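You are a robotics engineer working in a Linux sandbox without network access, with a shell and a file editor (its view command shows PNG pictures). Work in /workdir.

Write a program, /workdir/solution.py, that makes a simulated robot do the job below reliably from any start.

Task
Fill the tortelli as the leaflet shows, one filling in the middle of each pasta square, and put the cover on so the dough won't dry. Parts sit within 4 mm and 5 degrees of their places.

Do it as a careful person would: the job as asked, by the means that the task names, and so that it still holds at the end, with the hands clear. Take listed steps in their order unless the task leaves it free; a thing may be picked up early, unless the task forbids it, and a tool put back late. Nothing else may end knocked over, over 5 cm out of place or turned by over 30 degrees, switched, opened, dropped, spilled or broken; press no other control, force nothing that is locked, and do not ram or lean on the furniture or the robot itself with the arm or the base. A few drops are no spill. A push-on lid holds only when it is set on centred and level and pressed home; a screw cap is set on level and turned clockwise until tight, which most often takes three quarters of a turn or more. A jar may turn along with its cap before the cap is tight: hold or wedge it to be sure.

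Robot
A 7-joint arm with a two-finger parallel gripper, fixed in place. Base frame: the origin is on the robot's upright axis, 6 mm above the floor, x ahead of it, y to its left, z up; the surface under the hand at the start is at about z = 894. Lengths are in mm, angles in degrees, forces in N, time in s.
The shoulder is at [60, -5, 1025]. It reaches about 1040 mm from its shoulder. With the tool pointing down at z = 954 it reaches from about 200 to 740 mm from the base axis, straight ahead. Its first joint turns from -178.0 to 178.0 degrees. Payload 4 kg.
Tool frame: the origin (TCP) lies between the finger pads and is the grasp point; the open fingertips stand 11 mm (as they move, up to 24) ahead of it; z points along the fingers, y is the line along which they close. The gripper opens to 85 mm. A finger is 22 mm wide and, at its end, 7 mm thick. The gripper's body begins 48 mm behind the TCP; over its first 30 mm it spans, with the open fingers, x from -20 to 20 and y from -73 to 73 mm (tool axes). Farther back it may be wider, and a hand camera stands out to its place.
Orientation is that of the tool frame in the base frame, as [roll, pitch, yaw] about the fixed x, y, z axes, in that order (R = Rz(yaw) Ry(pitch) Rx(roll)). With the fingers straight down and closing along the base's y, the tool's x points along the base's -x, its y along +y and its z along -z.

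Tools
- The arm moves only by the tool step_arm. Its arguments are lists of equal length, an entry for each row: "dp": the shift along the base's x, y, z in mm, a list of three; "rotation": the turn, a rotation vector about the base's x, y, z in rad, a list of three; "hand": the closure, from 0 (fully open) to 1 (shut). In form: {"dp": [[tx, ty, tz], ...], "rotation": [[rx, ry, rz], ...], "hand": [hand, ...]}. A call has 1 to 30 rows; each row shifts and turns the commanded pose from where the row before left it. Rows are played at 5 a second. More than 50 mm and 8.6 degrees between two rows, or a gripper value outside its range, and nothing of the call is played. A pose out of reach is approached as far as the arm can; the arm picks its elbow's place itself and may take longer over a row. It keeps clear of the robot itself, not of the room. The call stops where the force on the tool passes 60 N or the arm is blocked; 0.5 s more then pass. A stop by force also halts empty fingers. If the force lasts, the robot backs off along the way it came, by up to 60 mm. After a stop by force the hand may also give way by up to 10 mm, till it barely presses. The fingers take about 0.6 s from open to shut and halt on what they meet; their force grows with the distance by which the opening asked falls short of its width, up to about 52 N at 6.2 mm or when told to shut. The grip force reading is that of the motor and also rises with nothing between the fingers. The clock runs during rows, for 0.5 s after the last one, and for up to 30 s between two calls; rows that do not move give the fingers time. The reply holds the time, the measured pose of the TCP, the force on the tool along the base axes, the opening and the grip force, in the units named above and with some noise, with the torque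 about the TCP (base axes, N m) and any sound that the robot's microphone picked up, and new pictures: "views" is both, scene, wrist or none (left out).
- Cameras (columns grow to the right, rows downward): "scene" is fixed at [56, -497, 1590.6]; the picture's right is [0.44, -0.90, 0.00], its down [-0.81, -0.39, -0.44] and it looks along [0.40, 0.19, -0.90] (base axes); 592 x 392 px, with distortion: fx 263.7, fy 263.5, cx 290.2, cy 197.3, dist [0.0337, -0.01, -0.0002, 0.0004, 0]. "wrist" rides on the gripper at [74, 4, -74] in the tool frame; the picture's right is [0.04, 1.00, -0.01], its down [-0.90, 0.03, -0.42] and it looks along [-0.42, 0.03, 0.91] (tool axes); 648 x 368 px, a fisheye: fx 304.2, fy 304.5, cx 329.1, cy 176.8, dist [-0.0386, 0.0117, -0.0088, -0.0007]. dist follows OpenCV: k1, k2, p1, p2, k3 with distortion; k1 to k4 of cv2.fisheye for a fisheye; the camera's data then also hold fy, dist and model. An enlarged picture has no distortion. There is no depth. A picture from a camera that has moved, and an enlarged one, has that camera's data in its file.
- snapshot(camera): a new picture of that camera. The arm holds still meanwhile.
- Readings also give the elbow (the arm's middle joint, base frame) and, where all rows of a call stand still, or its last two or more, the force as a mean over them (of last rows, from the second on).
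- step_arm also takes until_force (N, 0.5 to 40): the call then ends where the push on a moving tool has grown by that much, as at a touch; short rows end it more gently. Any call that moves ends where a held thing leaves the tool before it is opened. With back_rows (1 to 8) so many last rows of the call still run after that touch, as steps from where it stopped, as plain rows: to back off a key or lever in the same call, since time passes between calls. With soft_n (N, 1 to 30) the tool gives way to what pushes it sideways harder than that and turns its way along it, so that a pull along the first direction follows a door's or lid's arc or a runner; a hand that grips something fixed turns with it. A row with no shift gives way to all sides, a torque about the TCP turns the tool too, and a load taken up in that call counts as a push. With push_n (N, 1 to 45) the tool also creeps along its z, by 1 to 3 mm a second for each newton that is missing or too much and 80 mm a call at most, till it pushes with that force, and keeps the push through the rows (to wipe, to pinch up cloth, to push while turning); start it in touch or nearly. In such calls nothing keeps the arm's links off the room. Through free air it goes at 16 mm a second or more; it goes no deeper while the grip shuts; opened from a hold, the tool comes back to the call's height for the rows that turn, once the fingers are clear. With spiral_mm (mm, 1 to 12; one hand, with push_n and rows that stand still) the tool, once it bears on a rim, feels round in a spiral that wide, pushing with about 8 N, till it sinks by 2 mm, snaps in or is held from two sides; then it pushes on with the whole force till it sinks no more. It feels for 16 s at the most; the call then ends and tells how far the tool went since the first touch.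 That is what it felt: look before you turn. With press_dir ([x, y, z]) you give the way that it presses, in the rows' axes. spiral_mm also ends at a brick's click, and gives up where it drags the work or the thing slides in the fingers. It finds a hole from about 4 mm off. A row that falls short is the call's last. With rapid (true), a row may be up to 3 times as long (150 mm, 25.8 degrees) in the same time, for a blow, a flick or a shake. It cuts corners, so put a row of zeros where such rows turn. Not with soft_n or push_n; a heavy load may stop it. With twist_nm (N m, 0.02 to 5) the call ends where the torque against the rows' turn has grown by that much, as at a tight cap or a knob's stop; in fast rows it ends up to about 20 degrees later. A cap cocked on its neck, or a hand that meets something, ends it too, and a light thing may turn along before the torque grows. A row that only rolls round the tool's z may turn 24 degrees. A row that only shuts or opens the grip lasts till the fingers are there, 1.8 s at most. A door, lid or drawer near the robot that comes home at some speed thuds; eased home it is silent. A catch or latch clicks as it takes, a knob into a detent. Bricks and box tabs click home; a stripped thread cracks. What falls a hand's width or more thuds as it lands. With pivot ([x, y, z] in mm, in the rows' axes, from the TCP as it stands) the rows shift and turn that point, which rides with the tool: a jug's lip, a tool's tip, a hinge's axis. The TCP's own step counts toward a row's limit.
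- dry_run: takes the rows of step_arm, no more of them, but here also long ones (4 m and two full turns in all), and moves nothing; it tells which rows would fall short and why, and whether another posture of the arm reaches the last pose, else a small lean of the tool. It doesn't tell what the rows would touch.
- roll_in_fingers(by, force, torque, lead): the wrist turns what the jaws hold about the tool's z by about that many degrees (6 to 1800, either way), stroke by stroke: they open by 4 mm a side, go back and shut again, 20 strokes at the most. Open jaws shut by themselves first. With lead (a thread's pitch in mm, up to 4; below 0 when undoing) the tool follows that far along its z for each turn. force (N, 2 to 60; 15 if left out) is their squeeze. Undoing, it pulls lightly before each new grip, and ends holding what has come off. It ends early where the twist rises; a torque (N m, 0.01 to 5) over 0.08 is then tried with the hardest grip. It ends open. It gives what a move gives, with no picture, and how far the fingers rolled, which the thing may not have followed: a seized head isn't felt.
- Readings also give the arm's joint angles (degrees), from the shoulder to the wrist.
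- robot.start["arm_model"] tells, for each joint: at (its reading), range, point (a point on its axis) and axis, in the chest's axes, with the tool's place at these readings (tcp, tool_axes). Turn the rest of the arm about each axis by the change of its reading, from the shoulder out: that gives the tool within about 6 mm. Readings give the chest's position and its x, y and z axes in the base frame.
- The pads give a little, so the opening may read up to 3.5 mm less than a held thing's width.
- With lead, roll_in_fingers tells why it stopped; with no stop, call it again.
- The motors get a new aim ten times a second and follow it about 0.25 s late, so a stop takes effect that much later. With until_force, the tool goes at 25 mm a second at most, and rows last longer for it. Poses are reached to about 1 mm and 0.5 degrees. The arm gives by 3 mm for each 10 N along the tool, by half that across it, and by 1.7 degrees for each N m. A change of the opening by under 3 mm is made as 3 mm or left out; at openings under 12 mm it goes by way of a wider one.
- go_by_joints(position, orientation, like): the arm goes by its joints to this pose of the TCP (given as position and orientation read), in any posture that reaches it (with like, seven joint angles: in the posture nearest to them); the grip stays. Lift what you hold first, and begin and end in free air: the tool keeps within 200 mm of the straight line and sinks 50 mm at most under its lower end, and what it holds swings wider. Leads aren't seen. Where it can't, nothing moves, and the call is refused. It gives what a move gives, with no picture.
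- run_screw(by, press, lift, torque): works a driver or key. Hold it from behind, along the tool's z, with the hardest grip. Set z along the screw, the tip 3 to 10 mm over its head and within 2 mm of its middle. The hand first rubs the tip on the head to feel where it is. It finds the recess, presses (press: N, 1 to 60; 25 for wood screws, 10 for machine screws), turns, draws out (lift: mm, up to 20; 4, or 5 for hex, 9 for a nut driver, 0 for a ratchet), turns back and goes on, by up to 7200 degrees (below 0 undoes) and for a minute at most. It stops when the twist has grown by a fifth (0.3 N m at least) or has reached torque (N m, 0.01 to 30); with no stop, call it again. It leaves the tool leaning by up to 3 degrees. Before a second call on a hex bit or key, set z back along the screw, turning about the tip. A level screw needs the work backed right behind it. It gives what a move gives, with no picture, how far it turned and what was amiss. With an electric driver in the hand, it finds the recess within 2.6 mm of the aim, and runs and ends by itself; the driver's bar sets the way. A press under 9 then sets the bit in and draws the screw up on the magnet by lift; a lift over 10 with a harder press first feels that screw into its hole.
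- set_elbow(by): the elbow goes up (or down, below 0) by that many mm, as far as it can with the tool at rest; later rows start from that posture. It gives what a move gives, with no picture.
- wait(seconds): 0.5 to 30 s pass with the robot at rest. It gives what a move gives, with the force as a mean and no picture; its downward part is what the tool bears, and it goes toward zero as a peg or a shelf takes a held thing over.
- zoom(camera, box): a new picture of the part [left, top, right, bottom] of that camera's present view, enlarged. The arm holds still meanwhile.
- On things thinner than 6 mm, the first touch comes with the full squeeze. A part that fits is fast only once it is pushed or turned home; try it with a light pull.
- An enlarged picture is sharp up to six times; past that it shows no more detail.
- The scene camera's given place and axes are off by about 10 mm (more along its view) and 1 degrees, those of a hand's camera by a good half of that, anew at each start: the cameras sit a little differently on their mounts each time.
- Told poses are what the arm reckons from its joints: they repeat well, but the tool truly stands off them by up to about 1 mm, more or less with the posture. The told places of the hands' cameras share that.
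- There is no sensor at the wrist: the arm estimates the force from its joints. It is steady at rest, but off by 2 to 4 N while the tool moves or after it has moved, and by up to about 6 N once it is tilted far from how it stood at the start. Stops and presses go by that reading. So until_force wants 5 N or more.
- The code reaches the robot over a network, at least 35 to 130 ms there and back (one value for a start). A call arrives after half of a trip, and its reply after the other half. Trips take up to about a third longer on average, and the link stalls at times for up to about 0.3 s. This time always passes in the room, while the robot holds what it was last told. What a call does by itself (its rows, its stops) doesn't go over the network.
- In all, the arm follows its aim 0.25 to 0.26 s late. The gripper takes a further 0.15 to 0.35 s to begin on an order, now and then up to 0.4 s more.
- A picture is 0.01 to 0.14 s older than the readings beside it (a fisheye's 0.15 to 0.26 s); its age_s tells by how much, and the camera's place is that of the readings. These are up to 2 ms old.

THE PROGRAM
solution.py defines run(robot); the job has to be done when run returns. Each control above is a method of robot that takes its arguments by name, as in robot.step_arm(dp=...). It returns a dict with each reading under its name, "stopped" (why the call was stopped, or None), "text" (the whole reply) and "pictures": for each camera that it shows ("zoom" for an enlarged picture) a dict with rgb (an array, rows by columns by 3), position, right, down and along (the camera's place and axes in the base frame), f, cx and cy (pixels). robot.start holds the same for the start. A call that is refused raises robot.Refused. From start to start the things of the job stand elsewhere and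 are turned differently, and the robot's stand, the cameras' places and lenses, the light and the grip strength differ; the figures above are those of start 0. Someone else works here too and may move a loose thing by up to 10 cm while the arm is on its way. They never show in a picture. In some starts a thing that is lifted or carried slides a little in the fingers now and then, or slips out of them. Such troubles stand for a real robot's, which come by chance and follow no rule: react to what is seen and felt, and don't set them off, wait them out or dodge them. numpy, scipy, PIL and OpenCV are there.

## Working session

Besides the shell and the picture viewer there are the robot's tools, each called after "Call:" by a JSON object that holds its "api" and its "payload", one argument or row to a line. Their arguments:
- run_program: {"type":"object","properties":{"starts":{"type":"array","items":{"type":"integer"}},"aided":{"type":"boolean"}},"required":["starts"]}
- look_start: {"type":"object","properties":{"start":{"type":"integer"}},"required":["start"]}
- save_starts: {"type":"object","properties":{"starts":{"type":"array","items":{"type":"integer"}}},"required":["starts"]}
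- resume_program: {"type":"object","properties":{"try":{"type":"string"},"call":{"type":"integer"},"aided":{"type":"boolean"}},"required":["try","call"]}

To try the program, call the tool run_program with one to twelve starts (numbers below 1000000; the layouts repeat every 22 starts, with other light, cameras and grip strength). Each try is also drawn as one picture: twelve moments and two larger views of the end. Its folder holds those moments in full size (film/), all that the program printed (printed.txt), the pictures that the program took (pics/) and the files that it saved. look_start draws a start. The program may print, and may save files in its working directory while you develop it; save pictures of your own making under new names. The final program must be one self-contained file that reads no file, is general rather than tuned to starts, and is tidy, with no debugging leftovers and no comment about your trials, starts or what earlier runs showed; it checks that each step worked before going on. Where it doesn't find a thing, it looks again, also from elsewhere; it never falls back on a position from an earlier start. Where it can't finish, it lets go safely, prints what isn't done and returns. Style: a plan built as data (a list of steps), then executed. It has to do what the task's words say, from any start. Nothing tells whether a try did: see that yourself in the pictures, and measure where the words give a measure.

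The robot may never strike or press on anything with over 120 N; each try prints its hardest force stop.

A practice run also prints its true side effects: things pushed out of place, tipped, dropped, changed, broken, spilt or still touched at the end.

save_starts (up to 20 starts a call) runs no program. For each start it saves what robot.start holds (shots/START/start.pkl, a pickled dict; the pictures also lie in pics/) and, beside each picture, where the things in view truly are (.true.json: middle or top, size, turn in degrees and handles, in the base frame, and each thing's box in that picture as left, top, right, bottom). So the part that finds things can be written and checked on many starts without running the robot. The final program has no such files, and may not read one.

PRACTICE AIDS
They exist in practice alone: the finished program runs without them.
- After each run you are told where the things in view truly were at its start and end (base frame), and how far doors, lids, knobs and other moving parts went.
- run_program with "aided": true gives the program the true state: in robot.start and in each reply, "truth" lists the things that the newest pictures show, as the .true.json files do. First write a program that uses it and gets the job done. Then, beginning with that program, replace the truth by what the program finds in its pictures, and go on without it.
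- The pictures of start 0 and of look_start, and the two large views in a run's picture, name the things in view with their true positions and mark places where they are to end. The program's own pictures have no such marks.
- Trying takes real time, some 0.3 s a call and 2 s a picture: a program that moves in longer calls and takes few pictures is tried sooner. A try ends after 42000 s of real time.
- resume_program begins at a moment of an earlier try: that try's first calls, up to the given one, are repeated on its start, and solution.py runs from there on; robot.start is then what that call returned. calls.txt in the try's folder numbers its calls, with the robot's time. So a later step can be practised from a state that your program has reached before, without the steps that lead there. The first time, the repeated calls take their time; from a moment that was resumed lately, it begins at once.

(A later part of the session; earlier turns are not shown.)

Call:
{"api": "run_program", "payload": {
  "starts": [45,47,100,101,102,103,104,105],
  "aided": true
}}

```text
start 45: the program ran to its end; ended at 347 s after 268 calls; force stops 0; side effects: none; picture: runs/023_start45/film.png
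truly, at the start (base frame, mm): lined tortelli board middle [582.0, -128.0, 906.0], turned 2.0 degrees; frozen chickpea filling middle [573.0, 233.0, 914.0], turned -134.0 degrees; frozen chickpea filling middle [548.0, 185.0, 914.0], turned 118.0 degrees; frozen chickpea filling middle [584.0, 158.0, 914.0], turned 110.0 degrees; frozen chickpea filling middle [639.0, 236.0, 914.0], turned 38.0 degrees; frozen chickpea filling middle [520.0, 152.0, 914.0], turned -57.0 degrees; frozen spinach filling middle [468.0, 149.0, 914.0], turned 72.0 degrees; frozen spinach filling middle [709.0, 220.0, 914.0], turned -49.0 degrees; frozen spinach filling middle [717.0, 153.0, 914.0], turned 83.0 degrees; frozen spinach filling middle [635.0, 169.0, 914.0], turned 77.0 degrees; frozen spinach filling middle [477.0, 222.0, 914.0], turned -142.0 degrees; clear pasta cover middle [696.0, -452.0, 932.0], turned 5.0 degrees; filling tray middle [589.0, 182.0, 905.0], turned -84.0 degrees
truly, at the end (base frame, mm): lined tortelli board middle [582.0, -128.0, 906.0], turned 2.0 degrees; frozen chickpea filling middle [452.0, -165.0, 917.0], turned 110.0 degrees; frozen chickpea filling middle [583.0, -160.0, 917.0], turned 81.0 degrees; frozen chickpea filling middle [715.0, -155.0, 917.0], turned 81.0 degrees; frozen chickpea filling middle [649.0, -157.0, 917.0], turned 96.0 degrees; frozen chickpea filling middle [516.0, -162.0, 917.0], turned -95.0 degrees; frozen spinach filling middle [582.0, -96.0, 917.0], turned 40.0 degrees; frozen spinach filling middle [712.0, -89.0, 917.0], turned -76.0 degrees; frozen spinach filling middle [516.0, -98.0, 917.0], turned 63.0 degrees; frozen spinach filling middle [646.0, -93.0, 917.0], turned 51.0 degrees; frozen spinach filling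 middle [449.0, -100.0, 917.0], turned 112.0 degrees; clear pasta cover middle [583.0, -128.0, 938.0], turned 2.0 degrees; tortelli leaflet middle [930.0, -117.0, 1024.0], turned -83.0 degrees; filling tray middle [588.0, 184.0, 905.0], turned -83.0 degrees

start 47: the program ran to its end; ended at 315 s after 241 calls; force stops 0; side effects: none; picture: runs/023_start47/film.png
truly, at the start (base frame, mm): lined tortelli board middle [569.0, -423.0, 898.0], turned -69.0 degrees; frozen spinach filling middle [489.0, -84.0, 907.0], turned -19.0 degrees; frozen spinach filling middle [497.0, -27.0, 907.0], turned 134.0 degrees; frozen spinach filling middle [554.0, -45.0, 907.0], turned 175.0 degrees; frozen spinach filling middle [729.0, -113.0, 907.0], turned 23.0 degrees; frozen spinach filling middle [699.0, -185.0, 907.0], turned 40.0 degrees; frozen chickpea filling middle [547.0, -102.0, 907.0], turned -119.0 degrees; frozen chickpea filling middle [586.0, -128.0, 907.0], turned 135.0 degrees; frozen chickpea filling middle [623.0, -80.0, 907.0], turned -50.0 degrees; frozen chickpea filling middle [642.0, -148.0, 907.0], turned 152.0 degrees; frozen chickpea filling middle [680.0, -111.0, 907.0], turned -91.0 degrees; clear pasta cover middle [693.0, -746.0, 924.0], turned -6.0 degrees; filling tray middle [606.0, -103.0, 898.0], turned -108.0 degrees
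truly, at the end (base frame, mm): lined tortelli board middle [568.0, -423.0, 898.0], turned -69.0 degrees; frozen spinach filling middle [513.0, -374.0, 910.0], turned -48.0 degrees; frozen spinach filling middle [490.0, -311.0, 910.0], turned 112.0 degrees; frozen spinach filling middle [537.0, -435.0, 910.0], turned 149.0 degrees; frozen spinach filling middle [585.0, -559.0, 910.0], turned -15.0 degrees; frozen spinach filling middle [562.0, -497.0, 910.0], turned -68.0 degrees; frozen chickpea filling middle [552.0, -289.0, 910.0], turned -137.0 degrees; frozen chickpea filling middle [575.0, -349.0, 910.0], turned 115.0 degrees; frozen chickpea filling middle [599.0, -412.0, 910.0], turned -80.0 degrees; frozen chickpea filling middle [623.0, -473.0, 910.0], turned 126.0 degrees; frozen chickpea filling middle [646.0, -535.0, 910.0], turned -122.0 degrees; clear pasta cover middle [569.0, -424.0, 930.0], turned -69.0 degrees; filling tray middle [606.0, -103.0, 898.0], turned -108.0 degrees; tortelli leaflet middle [835.0, -443.0, 1016.0], turned -91.0 degrees

start 100: the program ran to its end; ended at 316 s after 247 calls; force stops 0; side effects: none; picture: runs/023_start100/film.png
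truly, at the start (base frame, mm): lined tortelli board middle [648.0, -136.0, 907.0], turned -92.0 degrees; frozen chickpea filling middle [716.0, 223.0, 915.0], turned 91.0 degrees; frozen chickpea filling middle [577.0, 168.0, 915.0], turned 154.0 degrees; frozen chickpea filling middle [529.0, 154.0, 915.0], turned -47.0 degrees; frozen chickpea filling middle [646.0, 258.0, 915.0], turned 158.0 degrees; frozen chickpea filling middle [662.0, 214.0, 915.0], turned -74.0 degrees; frozen spinach filling middle [609.0, 220.0, 915.0], turned 163.0 degrees; frozen spinach filling middle [686.0, 285.0, 915.0], turned -105.0 degrees; frozen spinach filling middle [622.0, 178.0, 915.0], turned -140.0 degrees; frozen spinach filling middle [488.0, 204.0, 915.0], turned 163.0 degrees; frozen spinach filling middle [552.0, 217.0, 915.0], turned 140.0 degrees; clear pasta cover middle [737.0, -476.0, 933.0], turned 9.0 degrees; black top knob middle [541.0, 377.0, 913.0], turned -144.0 degrees; thumb nut middle [602.0, 421.0, 908.0], turned -122.0 degrees; thumb nut middle [559.0, 526.0, 908.0], turned -127.0 degrees; filling tray middle [618.0, 200.0, 906.0], turned -68.0 degrees
truly, at the end (base frame, mm): lined tortelli board middle [648.0, -136.0, 907.0], turned -92.0 degrees; frozen chickpea filling middle [611.0, -270.0, 918.0], turned 47.0 degrees; frozen chickpea filling middle [615.0, -68.0, 918.0], turned 129.0 degrees; frozen chickpea filling middle [616.0, 0.0, 918.0], turned -65.0 degrees; frozen chickpea filling middle [614.0, -136.0, 918.0], turned -175.0 degrees; frozen chickpea filling middle [612.0, -202.0, 918.0], turned -113.0 degrees; frozen spinach filling middle [677.0, -271.0, 918.0], turned 79.0 degrees; frozen spinach filling middle [683.0, -70.0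, 918.0], turned 144.0 degrees; frozen spinach filling middle [678.0, -203.0, 918.0], turned -176.0 degrees; frozen spinach filling middle [684.0, -4.0, 918.0], turned 142.0 degrees; frozen spinach filling middle [680.0, -136.0, 918.0], turned 139.0 degrees; clear pasta cover middle [647.0, -135.0, 939.0], turned 88.0 degrees; tortelli leaflet middle [886.0, -124.0, 1024.0], turned -91.0 degrees

start 101: the program ran to its end; ended at 342 s after 245 calls; force stops 0; side effects: none; picture: runs/023_start101/film.png
truly, at the start (base frame, mm): lined tortelli board middle [368.0, -332.0, 914.0], turned 139.0 degrees; frozen spinach filling middle [679.0, -6.0, 923.0], turned -18.0 degrees; frozen spinach filling middle [724.0, -83.0, 923.0], turned 133.0 degrees; frozen spinach filling middle [614.0, -46.0, 923.0], turned 75.0 degrees; frozen spinach filling middle [676.0, -139.0, 923.0], turned 169.0 degrees; frozen spinach filling middle [681.0, -48.0, 923.0], turned 161.0 degrees; frozen chickpea filling middle [628.0, -85.0, 923.0], turned 29.0 degrees; frozen chickpea filling middle [693.0, -196.0, 923.0], turned 24.0 degrees; frozen chickpea filling middle [585.0, 7.0, 923.0], turned -108.0 degrees; frozen chickpea filling middle [646.0, 54.0, 923.0], turned -69.0 degrees; frozen chickpea filling middle [754.0, -151.0, 923.0], turned 119.0 degrees; clear pasta cover middle [289.0, -658.0, 940.0], turned -38.0 degrees; filling tray middle [663.0, -70.0, 914.0], turned -144.0 degrees; tortelli leaflet middle [663.0, -513.0, 1046.0], turned -132.0 degrees
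truly, at the end (base frame, mm): lined tortelli board middle [369.0, -332.0, 914.0], turned 139.0 degrees; frozen spinach filling middle [342.0, -266.0, 925.0], turned -71.0 degrees; frozen spinach filling middle [487.0, -390.0, 925.0], turned 97.0 degrees; frozen spinach filling middle [292.0, -224.0, 925.0], turned 35.0 degrees; frozen spinach filling middle [438.0, -349.0, 925.0], turned 139.0 degrees; frozen spinach filling middle [389.0, -307.0, 925.0], turned 155.0 degrees; frozen chickpea filling middle [396.0, -398.0, 925.0], turned 3.0 degrees; frozen chickpea filling middle [251.0, -273.0, 925.0], turned -79.0 degrees; frozen chickpea filling middle [348.0, -355.0, 925.0], turned -158.0 degrees; frozen chickpea filling middle [299.0, -315.0, 925.0], turned -157.0 degrees; frozen chickpea filling middle [445.0, -439.0, 925.0], turned 114.0 degrees; clear pasta cover middle [369.0, -332.0, 945.0], turned -41.0 degrees; tortelli leaflet middle [663.0, -513.0, 1046.0], turned -132.0 degrees

start 102: the program ran to its end; ended at 306 s after 234 calls; force stops 0; side effects: none; picture: runs/023_start102/film.png
truly, at the start (base frame, mm): lined tortelli board middle [513.0, -22.0, 904.0], turned 13.0 degrees; frozen chickpea filling middle [437.0, 304.0, 912.0], turned 31.0 degrees; frozen chickpea filling middle [661.0, 341.0, 912.0], turned -161.0 degrees; frozen chickpea filling middle [537.0, 331.0, 912.0], turned 9.0 degrees; frozen chickpea filling middle [599.0, 351.0, 912.0], turned 178.0 degrees; frozen chickpea filling middle [633.0, 408.0, 912.0], turned 64.0 degrees; frozen spinach filling middle [451.0, 242.0, 912.0], turned -127.0 degrees; frozen spinach filling middle [493.0, 274.0, 912.0], turned 103.0 degrees; frozen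 spinach filling middle [545.0, 267.0, 912.0], turned -161.0 degrees; frozen spinach filling middle [604.0, 290.0, 912.0], turned -29.0 degrees; frozen spinach filling middle [491.0, 326.0, 912.0], turned -164.0 degrees; clear pasta cover middle [645.0, -376.0, 930.0], turned 0.0 degrees; filling tray middle [546.0, 325.0, 902.0], turned -73.0 degrees
truly, at the end (base frame, mm): lined tortelli board middle [513.0, -22.0, 904.0], turned 13.0 degrees; frozen chickpea filling middle [392.0, -84.0, 915.0], turned -23.0 degrees; frozen chickpea filling middle [585.0, -39.0, 915.0], turned 165.0 degrees; frozen chickpea filling middle [520.0, -54.0, 915.0], turned -31.0 degrees; frozen chickpea filling middle [647.0, -24.0, 915.0], turned 142.0 degrees; frozen chickpea filling middle [456.0, -70.0, 915.0], turned -62.0 degrees; frozen spinach filling middle [378.0, -21.0, 915.0], turned 123.0 degrees; frozen spinach filling middle [505.0, 10.0, 915.0], turned 73.0 degrees; frozen spinach filling middle [442.0, -6.0, 915.0], turned 101.0 degrees; frozen spinach filling middle [634.0, 41.0, 915.0], turned -117.0 degrees; frozen spinach filling middle [568.0, 25.0, 915.0], turned 162.0 degrees; clear pasta cover middle [514.0, -22.0, 936.0], turned 13.0 degrees; tortelli leaflet middle [892.0, 5.0, 1038.0], turned -86.0 degrees

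start 103: the program ran to its end; ended at 352 s after 261 calls; force stops 0; side effects: none; picture: runs/023_start103/film.png
truly, at the start (base frame, mm): lined tortelli board middle [619.0, -404.0, 898.0], turned -80.0 degrees; frozen chickpea filling middle [623.0, -83.0, 907.0], turned -147.0 degrees; frozen chickpea filling middle [675.0, -75.0, 907.0], turned -102.0 degrees; frozen chickpea filling middle [552.0, -15.0, 907.0], turned -170.0 degrees; frozen chickpea filling middle [618.0, -21.0, 907.0], turned 135.0 degrees; frozen chickpea filling middle [723.0, -19.0, 907.0], turned -91.0 degrees; frozen spinach filling middle [514.0, -76.0, 907.0], turned -115.0 degrees; frozen spinach filling middle [567.0, -73.0, 907.0], turned -99.0 degrees; frozen spinach filling middle [476.0, -19.0, 907.0], turned -32.0 degrees; frozen spinach filling middle [668.0, 3.0, 907.0], turned 173.0 degrees; frozen spinach filling middle [735.0, -70.0, 907.0], turned -13.0 degrees; clear pasta cover middle [662.0, -741.0, 925.0], turned -15.0 degrees; filling tray middle [608.0, -50.0, 897.0], turned -83.0 degrees; black top knob middle [468.0, 66.0, 904.0], turned -87.0 degrees; thumb nut middle [475.0, 126.0, 899.0], turned -61.0 degrees
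truly, at the end (base frame, mm): lined tortelli board middle [619.0, -404.0, 898.0], turned -80.0 degrees; frozen chickpea filling middle [585.0, -409.0, 910.0], turned 173.0 degrees; frozen chickpea filling middle [598.0, -476.0, 910.0], turned -137.0 degrees; frozen chickpea filling middle [559.0, -274.0, 910.0], turned -136.0 degrees; frozen chickpea filling middle [572.0, -342.0, 910.0], turned 102.0 degrees; frozen chickpea filling middle [609.0, -545.0, 910.0], turned -134.0 degrees; frozen spinach filling middle [641.0, -330.0, 910.0], turned -135.0 degrees; frozen spinach filling middle [653.0, -398.0, 910.0], turned -124.0 degrees; frozen spinach filling middle [627.0, -262.0, 910.0], turned -52.0 degrees; frozen spinach filling middle [665.0, -464.0, 910.0], turned -160.0 degrees; frozen spinach filling middle [677.0, -533.0, 910.0], turned -62.0 degrees; clear pasta cover middle [619.0, -404.0, 932.0], turned -79.0 degrees; filling tray middle [608.0, -50.0, 897.0], turned -83.0 degrees; tortelli leaflet middle [862.0, -391.0, 1028.0], turned -89.0 degrees

start 104: the program ran to its end; ended at 517 s after 389 calls; force stops 0; side effects: none; picture: runs/023_start104/film.png
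truly, at the start (base frame, mm): lined tortelli board middle [544.0, -394.0, 901.0], turned -79.0 degrees; frozen chickpea filling middle [562.0, -133.0, 909.0], turned -138.0 degrees; frozen chickpea filling middle [643.0, -68.0, 909.0], turned 57.0 degrees; frozen chickpea filling middle [602.0, -83.0, 909.0], turned 149.0 degrees; frozen chickpea filling middle [499.0, -139.0, 909.0], turned 29.0 degrees; frozen chickpea filling middle [531.0, -47.0, 909.0], turned 106.0 degrees; frozen spinach filling middle [665.0, 34.0, 909.0], turned -77.0 degrees; frozen spinach filling middle [574.0, -16.0, 909.0], turned 37.0 degrees; frozen spinach filling middle [480.0, -68.0, 909.0], turned 7.0 degrees; frozen spinach filling middle [694.0, -67.0, 909.0], turned -115.0 degrees; frozen spinach filling middle [638.0, -16.0, 909.0], turned 177.0 degrees; clear pasta cover middle [662.0, -732.0, 927.0], turned 2.0 degrees
truly, at the end (base frame, mm): lined tortelli board middle [544.0, -394.0, 901.0], turned -79.0 degrees; frozen chickpea filling middle [486.0, -270.0, 913.0], turned 155.0 degrees; frozen chickpea filling middle [536.0, -532.0, 913.0], turned 15.0 degrees; frozen chickpea filling middle [523.0, -464.0, 913.0], turned 112.0 degrees; frozen chickpea filling middle [499.0, -335.0, 913.0], turned -6.0 degrees; frozen chickpea filling middle [511.0, -400.0, 913.0], turned 70.0 degrees; frozen spinach filling middle [576.0, -388.0, 913.0], turned -52.0 degrees; frozen spinach filling middle [563.0, -322.0, 913.0], turned 46.0 degrees; frozen spinach filling middle [551.0, -257.0, 913.0], turned -1.0 degrees; frozen spinach filling middle [588.0, -453.0, 913.0], turned -104.0 degrees; frozen spinach filling middle [599.0, -518.0, 913.0], turned 134.0 degrees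; clear pasta cover middle [543.0, -393.0, 933.0], turned 101.0 degrees; filling tray middle [591.0, -61.0, 900.0], turned -65.0 degrees; tortelli leaflet middle [836.0, -387.0, 1034.0], turned -87.0 degrees

start 105: the program ran to its end; ended at 320 s after 236 calls; force stops 0; side effects: none; picture: runs/023_start105/film.png
truly, at the start (base frame, mm): lined tortelli board middle [686.0, 106.0, 907.0], turned -125.0 degrees; frozen spinach filling middle [406.0, 461.0, 915.0], turned 105.0 degrees; frozen spinach filling middle [447.0, 282.0, 915.0], turned -65.0 degrees; frozen spinach filling middle [463.0, 325.0, 915.0], turned 116.0 degrees; frozen spinach filling middle [348.0, 302.0, 915.0], turned -8.0 degrees; frozen spinach filling middle [398.0, 386.0, 915.0], turned -169.0 degrees; frozen chickpea filling middle [347.0, 260.0, 915.0], turned 99.0 degrees; frozen chickpea filling middle [454.0, 385.0, 915.0], turned 76.0 degrees; frozen chickpea filling middle [394.0, 231.0, 915.0], turned 104.0 degrees; frozen chickpea filling middle [486.0, 428.0, 915.0], turned -168.0 degrees; frozen chickpea filling middle [402.0, 345.0, 915.0], turned -159.0 degrees; clear pasta cover middle [878.0, -57.0, 932.0], turned 72.0 degrees
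truly, at the end (base frame, mm): lined tortelli board middle [685.0, 106.0, 907.0], turned -125.0 degrees; frozen spinach filling middle [587.0, 20.0, 918.0], turned 36.0 degrees; frozen spinach filling middle [659.0, 124.0, 918.0], turned -70.0 degrees; frozen spinach filling middle [695.0, 175.0, 918.0], turned 118.0 degrees; frozen spinach filling middle [623.0, 73.0, 918.0], turned 20.0 degrees; frozen spinach filling middle [730.0, 228.0, 918.0], turned 161.0 degrees; frozen chickpea filling middle [638.0, -14.0, 918.0], turned 35.0 degrees; frozen chickpea filling middle [782.0, 191.0, 918.0], turned 47.0 degrees; frozen chickpea filling middle [674.0, 36.0, 918.0], turned 62.0 degrees; frozen chickpea filling middle [746.0, 140.0, 918.0], turned 145.0 degrees; frozen chickpea filling middle [711.0, 88.0, 918.0], turned 157.0 degrees; clear pasta cover middle [684.0, 106.0, 937.0], turned 55.0 degrees; filling tray middle [419.0, 335.0, 907.0], turned -19.0 degrees
```

```bash
cd /workdir/dev && python ev.py 023
```

```text
100(L12) n247 GRASP:15 PLACED:10 KNOB:1 SEAT:1 left:0 | fill 3.1 tilt 0 cover [-1 -1] 0d z6 t0 | Done:
101(L13) n245 GRASP:11 PLACED:10 KNOB:1 SEAT:1 left:0 | fill 1.9 tilt 0 cover [0 0] 0d z6 t0 | Done:
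102(L14) n234 GRASP:12 PLACED:10 KNOB:1 SEAT:1 left:0 | fill 1.8 tilt 0 cover [1 0] 0d z6 t0 | Done:
103(L15) n261 GRASP:12 PLACED:10 KNOB:2 SEAT:1 left:0 | fill 2.5 tilt 0 cover [0 0] 1d z6 t0 | Done:
104(L16) n389 GRASP:13 PLACED:12 KNOB:5 SEAT:3 left:0 | fill 2.9 tilt 0 cover [-1 -1] 0d z6 t0 | Done:
105(L17) n236 GRASP:11 PLACED:10 KNOB:1 SEAT:1 left:1 | fill 1.7 tilt 0 cover [ 1 -1] 0d z6 t0 | Done:
45(L1) n268 GRASP:15 PLACED:10 LOST:2 KNOB:1 SEAT:1 left:0 | fill 2.0 tilt 0 cover [1 0] 0d z6 t0 | Done:
47(L3) n241 GRASP:10 PLACED:10 KNOB:2 SEAT:1 left:0 | fill 1.4 tilt 0 cover [1 1] 0d z6 t0 | Done:
```

```bash
cd /workdir && cat build.sh && ./build.sh; grep -n DEBUG dev/final.py; wc -l dev/final.py src/*; awk 'length>100 {print FILENAME": "FNR": "$0}' src/*.py
```

```text
#!/bin/bash
cd /workdir && cat src/[a-z]_*.py > dev/sol.py && grep -v '# DEBUG' dev/sol.py > dev/final.py && python -m py_compile dev/final.py && ! grep -n DEBUG dev/final.py
702:    DEBUG.update(score=score)
702:    DEBUG.update(score=score)
  1953 dev/final.py
   152 src/a_geometry.py
   115 src/b_camera.py
   197 src/c_board.py
   111 src/d_leaflet.py
   138 src/e_fillings.py
   136 src/f_cover.py
   202 src/g_arm.py
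   234 src/h_bench.py
   305 src/i_filler.py
   306 src/j_coverer.py
    81 src/k_plan.py
  3930 total
src/c_board.py: 130:     return agreeing >= max(8, 0.3 * in_sight, 0.85 * len(which)) and bare_share(picture, board) < 0.1
src/c_board.py: 151:     DEBUG.update(fit=(len(which), len(agree), in_sight, both_ways, round(bare_share(picture, board), 2)))  # DEBUG
src/e_fillings.py: 85:     """Is the middle of a square as yellow as the pasta around it? This tells under the cover too."""
src/h_bench.py: 169:                 print('CAL', shift.round(1), Rotation.from_matrix(turn).as_rotvec(degrees=True).round(2), board, scatter, [len(s[1]) for s in sightings])  # DEBUG
src/i_filler.py: 192:         """Close the jaws a little farther each time until they feel a thing as wide as a filling."""
src/i_filler.py: 197:             print('GRIP', round(self.width - arm.opening, 1), round(gap - arm.opening, 1), arm.grip_force)  # DEBUG
src/i_filler.py: 261:         print('GRASP', kind, edge, number, grasp.filling.foot.round(1), round(grasp.heading - self.arm.azimuth(grasp.filling.foot)), grasp.lean, grasp.slide, round(grasp.cost))  # DEBUG
src/i_filler.py: 280:         print('PLACED', filling and (filling.foot - self.bench.board.square(edge, number)).round(1))  # DEBUG
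src/j_coverer.py: 104:             ends = self.grasp_pose(cover, heading, lean), self.grasp_pose(goal, heading + turn, lean)
src/j_coverer.py: 177:                 print('DOWN', (arm.pose.at - pose.at).round(1), round(wrap(arm.pose.heading - pose.heading), 2))  # DEBUG
src/j_coverer.py: 205:         for length, turn in itertools.product(range(20, 330, 10), sorted(range(-70, 71, 5), key=abs)):
src/j_coverer.py: 229:             print('HAND', None if knob is None else (knob - self.cover.knob).round(1), end=' ')  # DEBUG
src/j_coverer.py: 240:             print(round(self.cover.yaw - was, 2), DEBUG['tilt'], DEBUG['score'], DEBUG['fit'], 'fix', (pose.at - arm.pose.at).round(1), round(turn, 2))  # DEBUG
src/j_coverer.py: 269:             print('SIGHT', round(self.arm.pose.lean), (knob - self.seat.knob).round(1), DEBUG['fit'])  # DEBUG
```

```bash
cd /workdir && grep -n DEBUG src/*.py; cat src/a_geometry.py src/b_camera.py
```

```text
src/c_board.py:151:    DEBUG.update(fit=(len(which), len(agree), in_sight, both_ways, round(bare_share(picture, board), 2)))  # DEBUG
src/e_fillings.py:38:    DEBUG.update(size=size/radius, agreeing=agreeing, own=own)  # DEBUG
src/e_fillings.py:44:DEBUG = {}  # DEBUG
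src/e_fillings.py:130:    DEBUG.update(score=score)
src/f_cover.py:70:    DEBUG.update(knob=(agreeing, len(rays)), rays=rays, misses=misses(top))  # DEBUG
src/f_cover.py:133:    DEBUG.update(tilt=np.round(tilt, 1), score=round(score - np.median(rough_scores), 1))  # DEBUG
src/h_bench.py:169:                print('CAL', shift.round(1), Rotation.from_matrix(turn).as_rotvec(degrees=True).round(2), board, scatter, [len(s[1]) for s in sightings])  # DEBUG
src/i_filler.py:197:            print('GRIP', round(self.width - arm.opening, 1), round(gap - arm.opening, 1), arm.grip_force)  # DEBUG
src/i_filler.py:213:        print('NO GRIP')  # DEBUG
src/i_filler.py:261:        print('GRASP', kind, edge, number, grasp.filling.foot.round(1), round(grasp.heading - self.arm.azimuth(grasp.filling.foot)), grasp.lean, grasp.slide, round(grasp.cost))  # DEBUG
src/i_filler.py:274:            print('LOST', self.arm.grip_force)  # DEBUG
src/i_filler.py:280:        print('PLACED', filling and (filling.foot - self.bench.board.square(edge, number)).round(1))  # DEBUG
src/i_filler.py:295:        print('MISFILLED', squares)  # DEBUG
src/j_coverer.py:49:        print('COVER', knob.round(1), round(cover.yaw, 1), DEBUG['tilt'], DEBUG['score'])  # DEBUG
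src/j_coverer.py:123:        print('KNOB', round(heading - self.arm.azimuth(expected.knob)), lean, round(turn))  # DEBUG
src/j_coverer.py:130:        print('HOVER', None if knob is None else (knob - expected.knob).round(1))  # DEBUG
src/j_coverer.py:177:                print('DOWN', (arm.pose.at - pose.at).round(1), round(wrap(arm.pose.heading - pose.heading), 2))  # DEBUG
src/j_coverer.py:229:            print('HAND', None if knob is None else (knob - self.cover.knob).round(1), end=' ')  # DEBUG
src/j_coverer.py:233:                print('NO BOARD', DEBUG.get('fit'))  # DEBUG
src/j_coverer.py:235:            was = self.cover.yaw  # DEBUG
src/j_coverer.py:240:            print(round(self.cover.yaw - was, 2), DEBUG['tilt'], DEBUG['score'], DEBUG['fit'], 'fix', (pose.at - arm.pose.at).round(1), round(turn, 2))  # DEBUG
src/j_coverer.py:269:            print('SIGHT', round(self.arm.pose.lean), (knob - self.seat.knob).round(1), DEBUG['fit'])  # DEBUG
src/j_coverer.py:271:        print('SEAT', offset.round(1))  # DEBUG
src/k_plan.py:28:            print('UNDERCOVER')  # DEBUG
src/k_plan.py:60:            print('TROUBLE', trouble)  # DEBUG
"""Fill the tortelli board as its leaflet shows and put the cover on.

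Lengths are in mm and angles in degrees, in the robot's base frame. The hand is
always held with its jaws closing level and its camera on the outer side, so a
pose is a place, a heading and a lean from the vertical.
"""
import itertools
from dataclasses import dataclass, replace
from functools import cached_property
from typing import Callable

import cv2
import numpy as np
from scipy.ndimage import gaussian_filter1d
from scipy.optimize import least_squares
from scipy.spatial.transform import Rotation

UP = np.array([0.0, 0.0, 1.0])


class GiveUp(Exception):
    """A step can't be done."""


class Setback(Exception):
    """Something has happened that may have undone earlier steps."""


# ------------------------------------------------------------------ geometry

def unit(angle):
    """The level unit vector with this bearing."""
    return np.array([np.cos(np.radians(angle)), np.sin(np.radians(angle)), 0.0])


def bearing(vector):
    return float(np.degrees(np.arctan2(vector[1], vector[0])))


def wrap(angle, period=360.0):
    return (angle + period / 2) % period - period / 2


def flat_distance(a, b):
    return float(np.hypot(a[0] - b[0], a[1] - b[1]))


def at_height(point, z):
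    return np.array([point[0], point[1], z], float)


def level_axes(yaw):
    return np.column_stack([unit(yaw), unit(yaw + 90), UP])


def normalised(vectors):
    return vectors / np.linalg.norm(vectors, axis=-1, keepdims=True)


def meet_level(origin, rays, z):
    """Where rays from origin meet the level plane at z."""
    return origin + rays * ((z - origin[..., 2:]) / rays[..., 2:])


def plane_grid(centre, across, along, half_width, half_height, pitch):
    """Points of a regular grid on a plane, as rows by columns by 3."""
    u = np.arange(-half_width, half_width + pitch / 2, pitch)
    v = np.arange(-half_height, half_height + pitch / 2, pitch)
    return centre + u[None, :, None] * across + v[:, None, None] * along


def spokes(angles):
    """Unit vectors in a plane, as an n by 2 array."""
    return np.column_stack([np.cos(np.radians(angles)), np.sin(np.radians(angles))])


def fit_circle(points, radius, slack):
    """Centre and radius of the circle that most points lie on, and how many do."""
    def misses(x):
        return np.linalg.norm(points - x[:2], axis=1) - x[2]

    circle = [0.0, 0.0, radius]
    for spread in (3 * slack, slack / 2):
        circle = least_squares(misses, circle, loss="cauchy", f_scale=spread).x
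    return circle[:2], circle[2], int((np.abs(misses(circle)) < slack).sum())


@dataclass
class Rim:
    """A low wall round a level rectangle; centre is at the height of its top."""
    centre: np.ndarray
    yaw: float
    half: np.ndarray
    wall: float = 0.0

    def beyond(self, points):
        """How far points lie outside the wall's outer face."""
        own = (np.asarray(points, float) - self.centre) @ level_axes(self.yaw)
        return (np.abs(own[..., :2]) - self.half).max(-1)

    def distance(self, points):
        return np.abs(self.beyond(points) + self.wall / 2) - self.wall / 2

    def outline(self, per_side=1):
        corners = np.array([[1, 1], [-1, 1], [-1, -1], [1, -1], [1, 1]]) * self.half
        own = np.linspace(corners[:-1], corners[1:], per_side, endpoint=False).reshape(-1, 2)
        return self.centre + own @ level_axes(self.yaw)[:, :2].T

    def gap_to(self, other):
        return float(min(self.beyond(other.outline(20)).min(), other.beyond(self.outline()).min()))


@dataclass
class Pose:
    """A pose of the hand: its fingers lean from straight down towards heading."""
    at: np.ndarray
    heading: float
    lean: float

    @property
    def axes(self):
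        ch, sh = np.cos(np.radians(self.heading)), np.sin(np.radians(self.heading))
        cl, sl = np.cos(np.radians(self.lean)), np.sin(np.radians(self.lean))
        return np.array([[cl * ch, sh, sl * ch], [cl * sh, -ch, sl * sh], [sl, 0.0, -cl]])

    def shifted(self, by):
        return replace(self, at=self.at + by)

    def to_base(self, points):
        return self.at + np.asarray(points, float) @ self.axes.T

    def to_tool(self, points):
        return (np.asarray(points, float) - self.at) @ self.axes

    @classmethod
    def putting(cls, tool_point, place, heading, lean):
        """The pose that brings a point of the tool frame to a place."""
        pose = cls(np.asarray(place, float), heading, lean)
        return pose.shifted(-pose.axes @ tool_point)


FULL_GAP = 85.0
FINGER_HALF_WIDTH = 11.0


def fingertip_reach(gap):
    """How far the fingertips stand ahead of the TCP; they swing on 57 mm links."""
    def along(opening):
        return np.sqrt(57.0 ** 2 - (opening / 2 - 5) ** 2)
    return 11 + along(gap) - along(FULL_GAP)


# ------------------------------------------------------------------- cameras

GAMMA = 2.2


class Picture:
    """A picture together with the place, axes and lens of its camera."""

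    def __init__(self, data):
        self.rgb = np.asarray(data["rgb"], np.float32)
        self.origin = np.array(data["position"], float)
        self.axes = np.column_stack([data["right"], data["down"], data["along"]])
        self.focal = np.array([data["f"], data.get("fy", data["f"])], float)
        self.middle = np.array([data["cx"], data["cy"]], float)
        self.model = data.get("model")
        self.dist = np.array(data.get("dist", np.zeros(5)), float)
        self.usable = np.ones(self.rgb.shape[:2], np.uint8)
        if self.model == "fisheye":
            rows, columns = np.indices(self.usable.shape)
            radius = np.hypot(columns - self.middle[0], rows - self.middle[1])
            self.usable[radius > 0.92 * self.focal[0]] = 0

    @cached_property
    def cast(self):
        """The tints of the picture's mostly grey surroundings."""
        seen = tints(cv2.blur(self.rgb, (3, 3))[::4, ::4][self.usable[::4, ::4] > 0])
        seen = seen[(seen[:, 0] > np.log(50)) & (seen[:, 0] < np.log(245))]
        if len(seen) < 50:
            return np.zeros(3, np.float32)
        return np.median(seen[seen[:, 2] < np.percentile(seen[:, 2], 10) + 0.25], axis=0)

    @cached_property
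    def tints(self):
        return tints(cv2.GaussianBlur(self.rgb, (0, 0), 0.8)) - self.cast

    def pixels(self, points):
        local = (np.asarray(points, float) - self.origin) @ self.axes
        x, y, z = local[..., 0], local[..., 1], np.maximum(local[..., 2], 1.0)
        k = self.dist
        if self.model == "fisheye":
            r = np.hypot(x, y) + 1e-9
            t = np.arctan2(r, z)
            gain = t * np.polyval([k[3], k[2], k[1], k[0], 1], t * t) / r
            u, v = x * gain, y * gain
        else:
            x, y = np.clip(x / z, -2, 2), np.clip(y / z, -2, 2)
            r2 = np.minimum(x * x + y * y, 2.5)
            gain = np.polyval([k[4], k[1], k[0], 1], r2)
            u = x * gain + 2 * k[2] * x * y + k[3] * (r2 + 2 * x * x)
            v = y * gain + 2 * k[3] * x * y + k[2] * (r2 + 2 * y * y)
        return np.stack([u, v], -1) * self.focal + self.middle

    def rays(self, pixels):
        """Unit directions in the base frame through an n by 2 array of pixels."""
        flat = ((np.asarray(pixels, float) - self.middle) / self.focal).reshape(-1, 1, 2)
        lens = cv2.fisheye if self.model == "fisheye" else cv2
        flat = lens.undistortPoints(flat, np.eye(3), self.dist).reshape(-1, 2)
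        return normalised(np.column_stack([flat, np.ones(len(flat))]) @ self.axes.T)

    def sample(self, points, image=None):
        """The image's values at a rows by columns array of points, and which are in sight."""
        where = self.pixels(points).astype(np.float32)
        values = cv2.remap(self.rgb if image is None else image, where, None,
                           cv2.INTER_LINEAR, borderMode=cv2.BORDER_REPLICATE)
        return values, cv2.remap(self.usable, where, None, cv2.INTER_NEAREST) > 0

    def mm_per_pixel(self, point):
        return np.linalg.norm(point - self.origin) / self.focal[0]

    def plane_through(self, point):
        """Two unit vectors at right angles to each other and to the line of sight."""
        sight = normalised(point - self.origin)
        across = normalised(np.cross(sight, self.axes[:, 1]))
        return np.array([across, np.cross(sight, across)])

    def hide(self, corners):
        """Leave out what a convex body with these corners hides."""
        outline = cv2.convexHull(np.round(self.pixels(corners)).astype(np.int32))
        cv2.fillConvexPoly(self.usable, outline, 0)


def tints(rgb):
    """Log brightness, redness against green, and yellowness against blue."""
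    r, g, b = np.moveaxis(np.log(rgb + 8.0), -1, 0)
    return np.stack([(r + g) / 2, r - g, (r + g) / 2 - b], -1).astype(np.float32)


def blobs(mask, least_area):
    """The connected parts of a mask, each as an array of (column, row)."""
    count, labels, stats, _ = cv2.connectedComponentsWithStats(mask.astype(np.uint8))
    return [np.argwhere(labels == n)[:, ::-1] for n in range(1, count)
            if stats[n, cv2.CC_STAT_AREA] >= least_area]


def smooth_mask(mask, operation, size):
    kernel = cv2.getStructuringElement(cv2.MORPH_ELLIPSE, (size, size))
    return cv2.morphologyEx(mask.astype(np.uint8), operation, kernel) > 0


def without_holes(mask):
    mask = mask.astype(np.uint8)
    outlines, _ = cv2.findContours(mask, cv2.RETR_EXTERNAL, cv2.CHAIN_APPROX_SIMPLE)
    return cv2.drawContours(mask, outlines, -1, 1, cv2.FILLED) > 0


def peaks(response, offsets):
    """For each row of response: the offset of its peak, between samples, and its height."""
    rows = np.arange(len(response))
    index = response[:, 1:-1].argmax(1) + 1
    before, top, after = (response[rows, index + n] for n in (-1, 0, 1))
    shift = 0.5 * (before - after) / np.minimum(before - 2 * top + after, -1e-9)
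    is_peak = (top >= before) & (top >= after)
    return offsets[index] + np.clip(shift, -1, 1) * (offsets[1] - offsets[0]), top * is_peak
```

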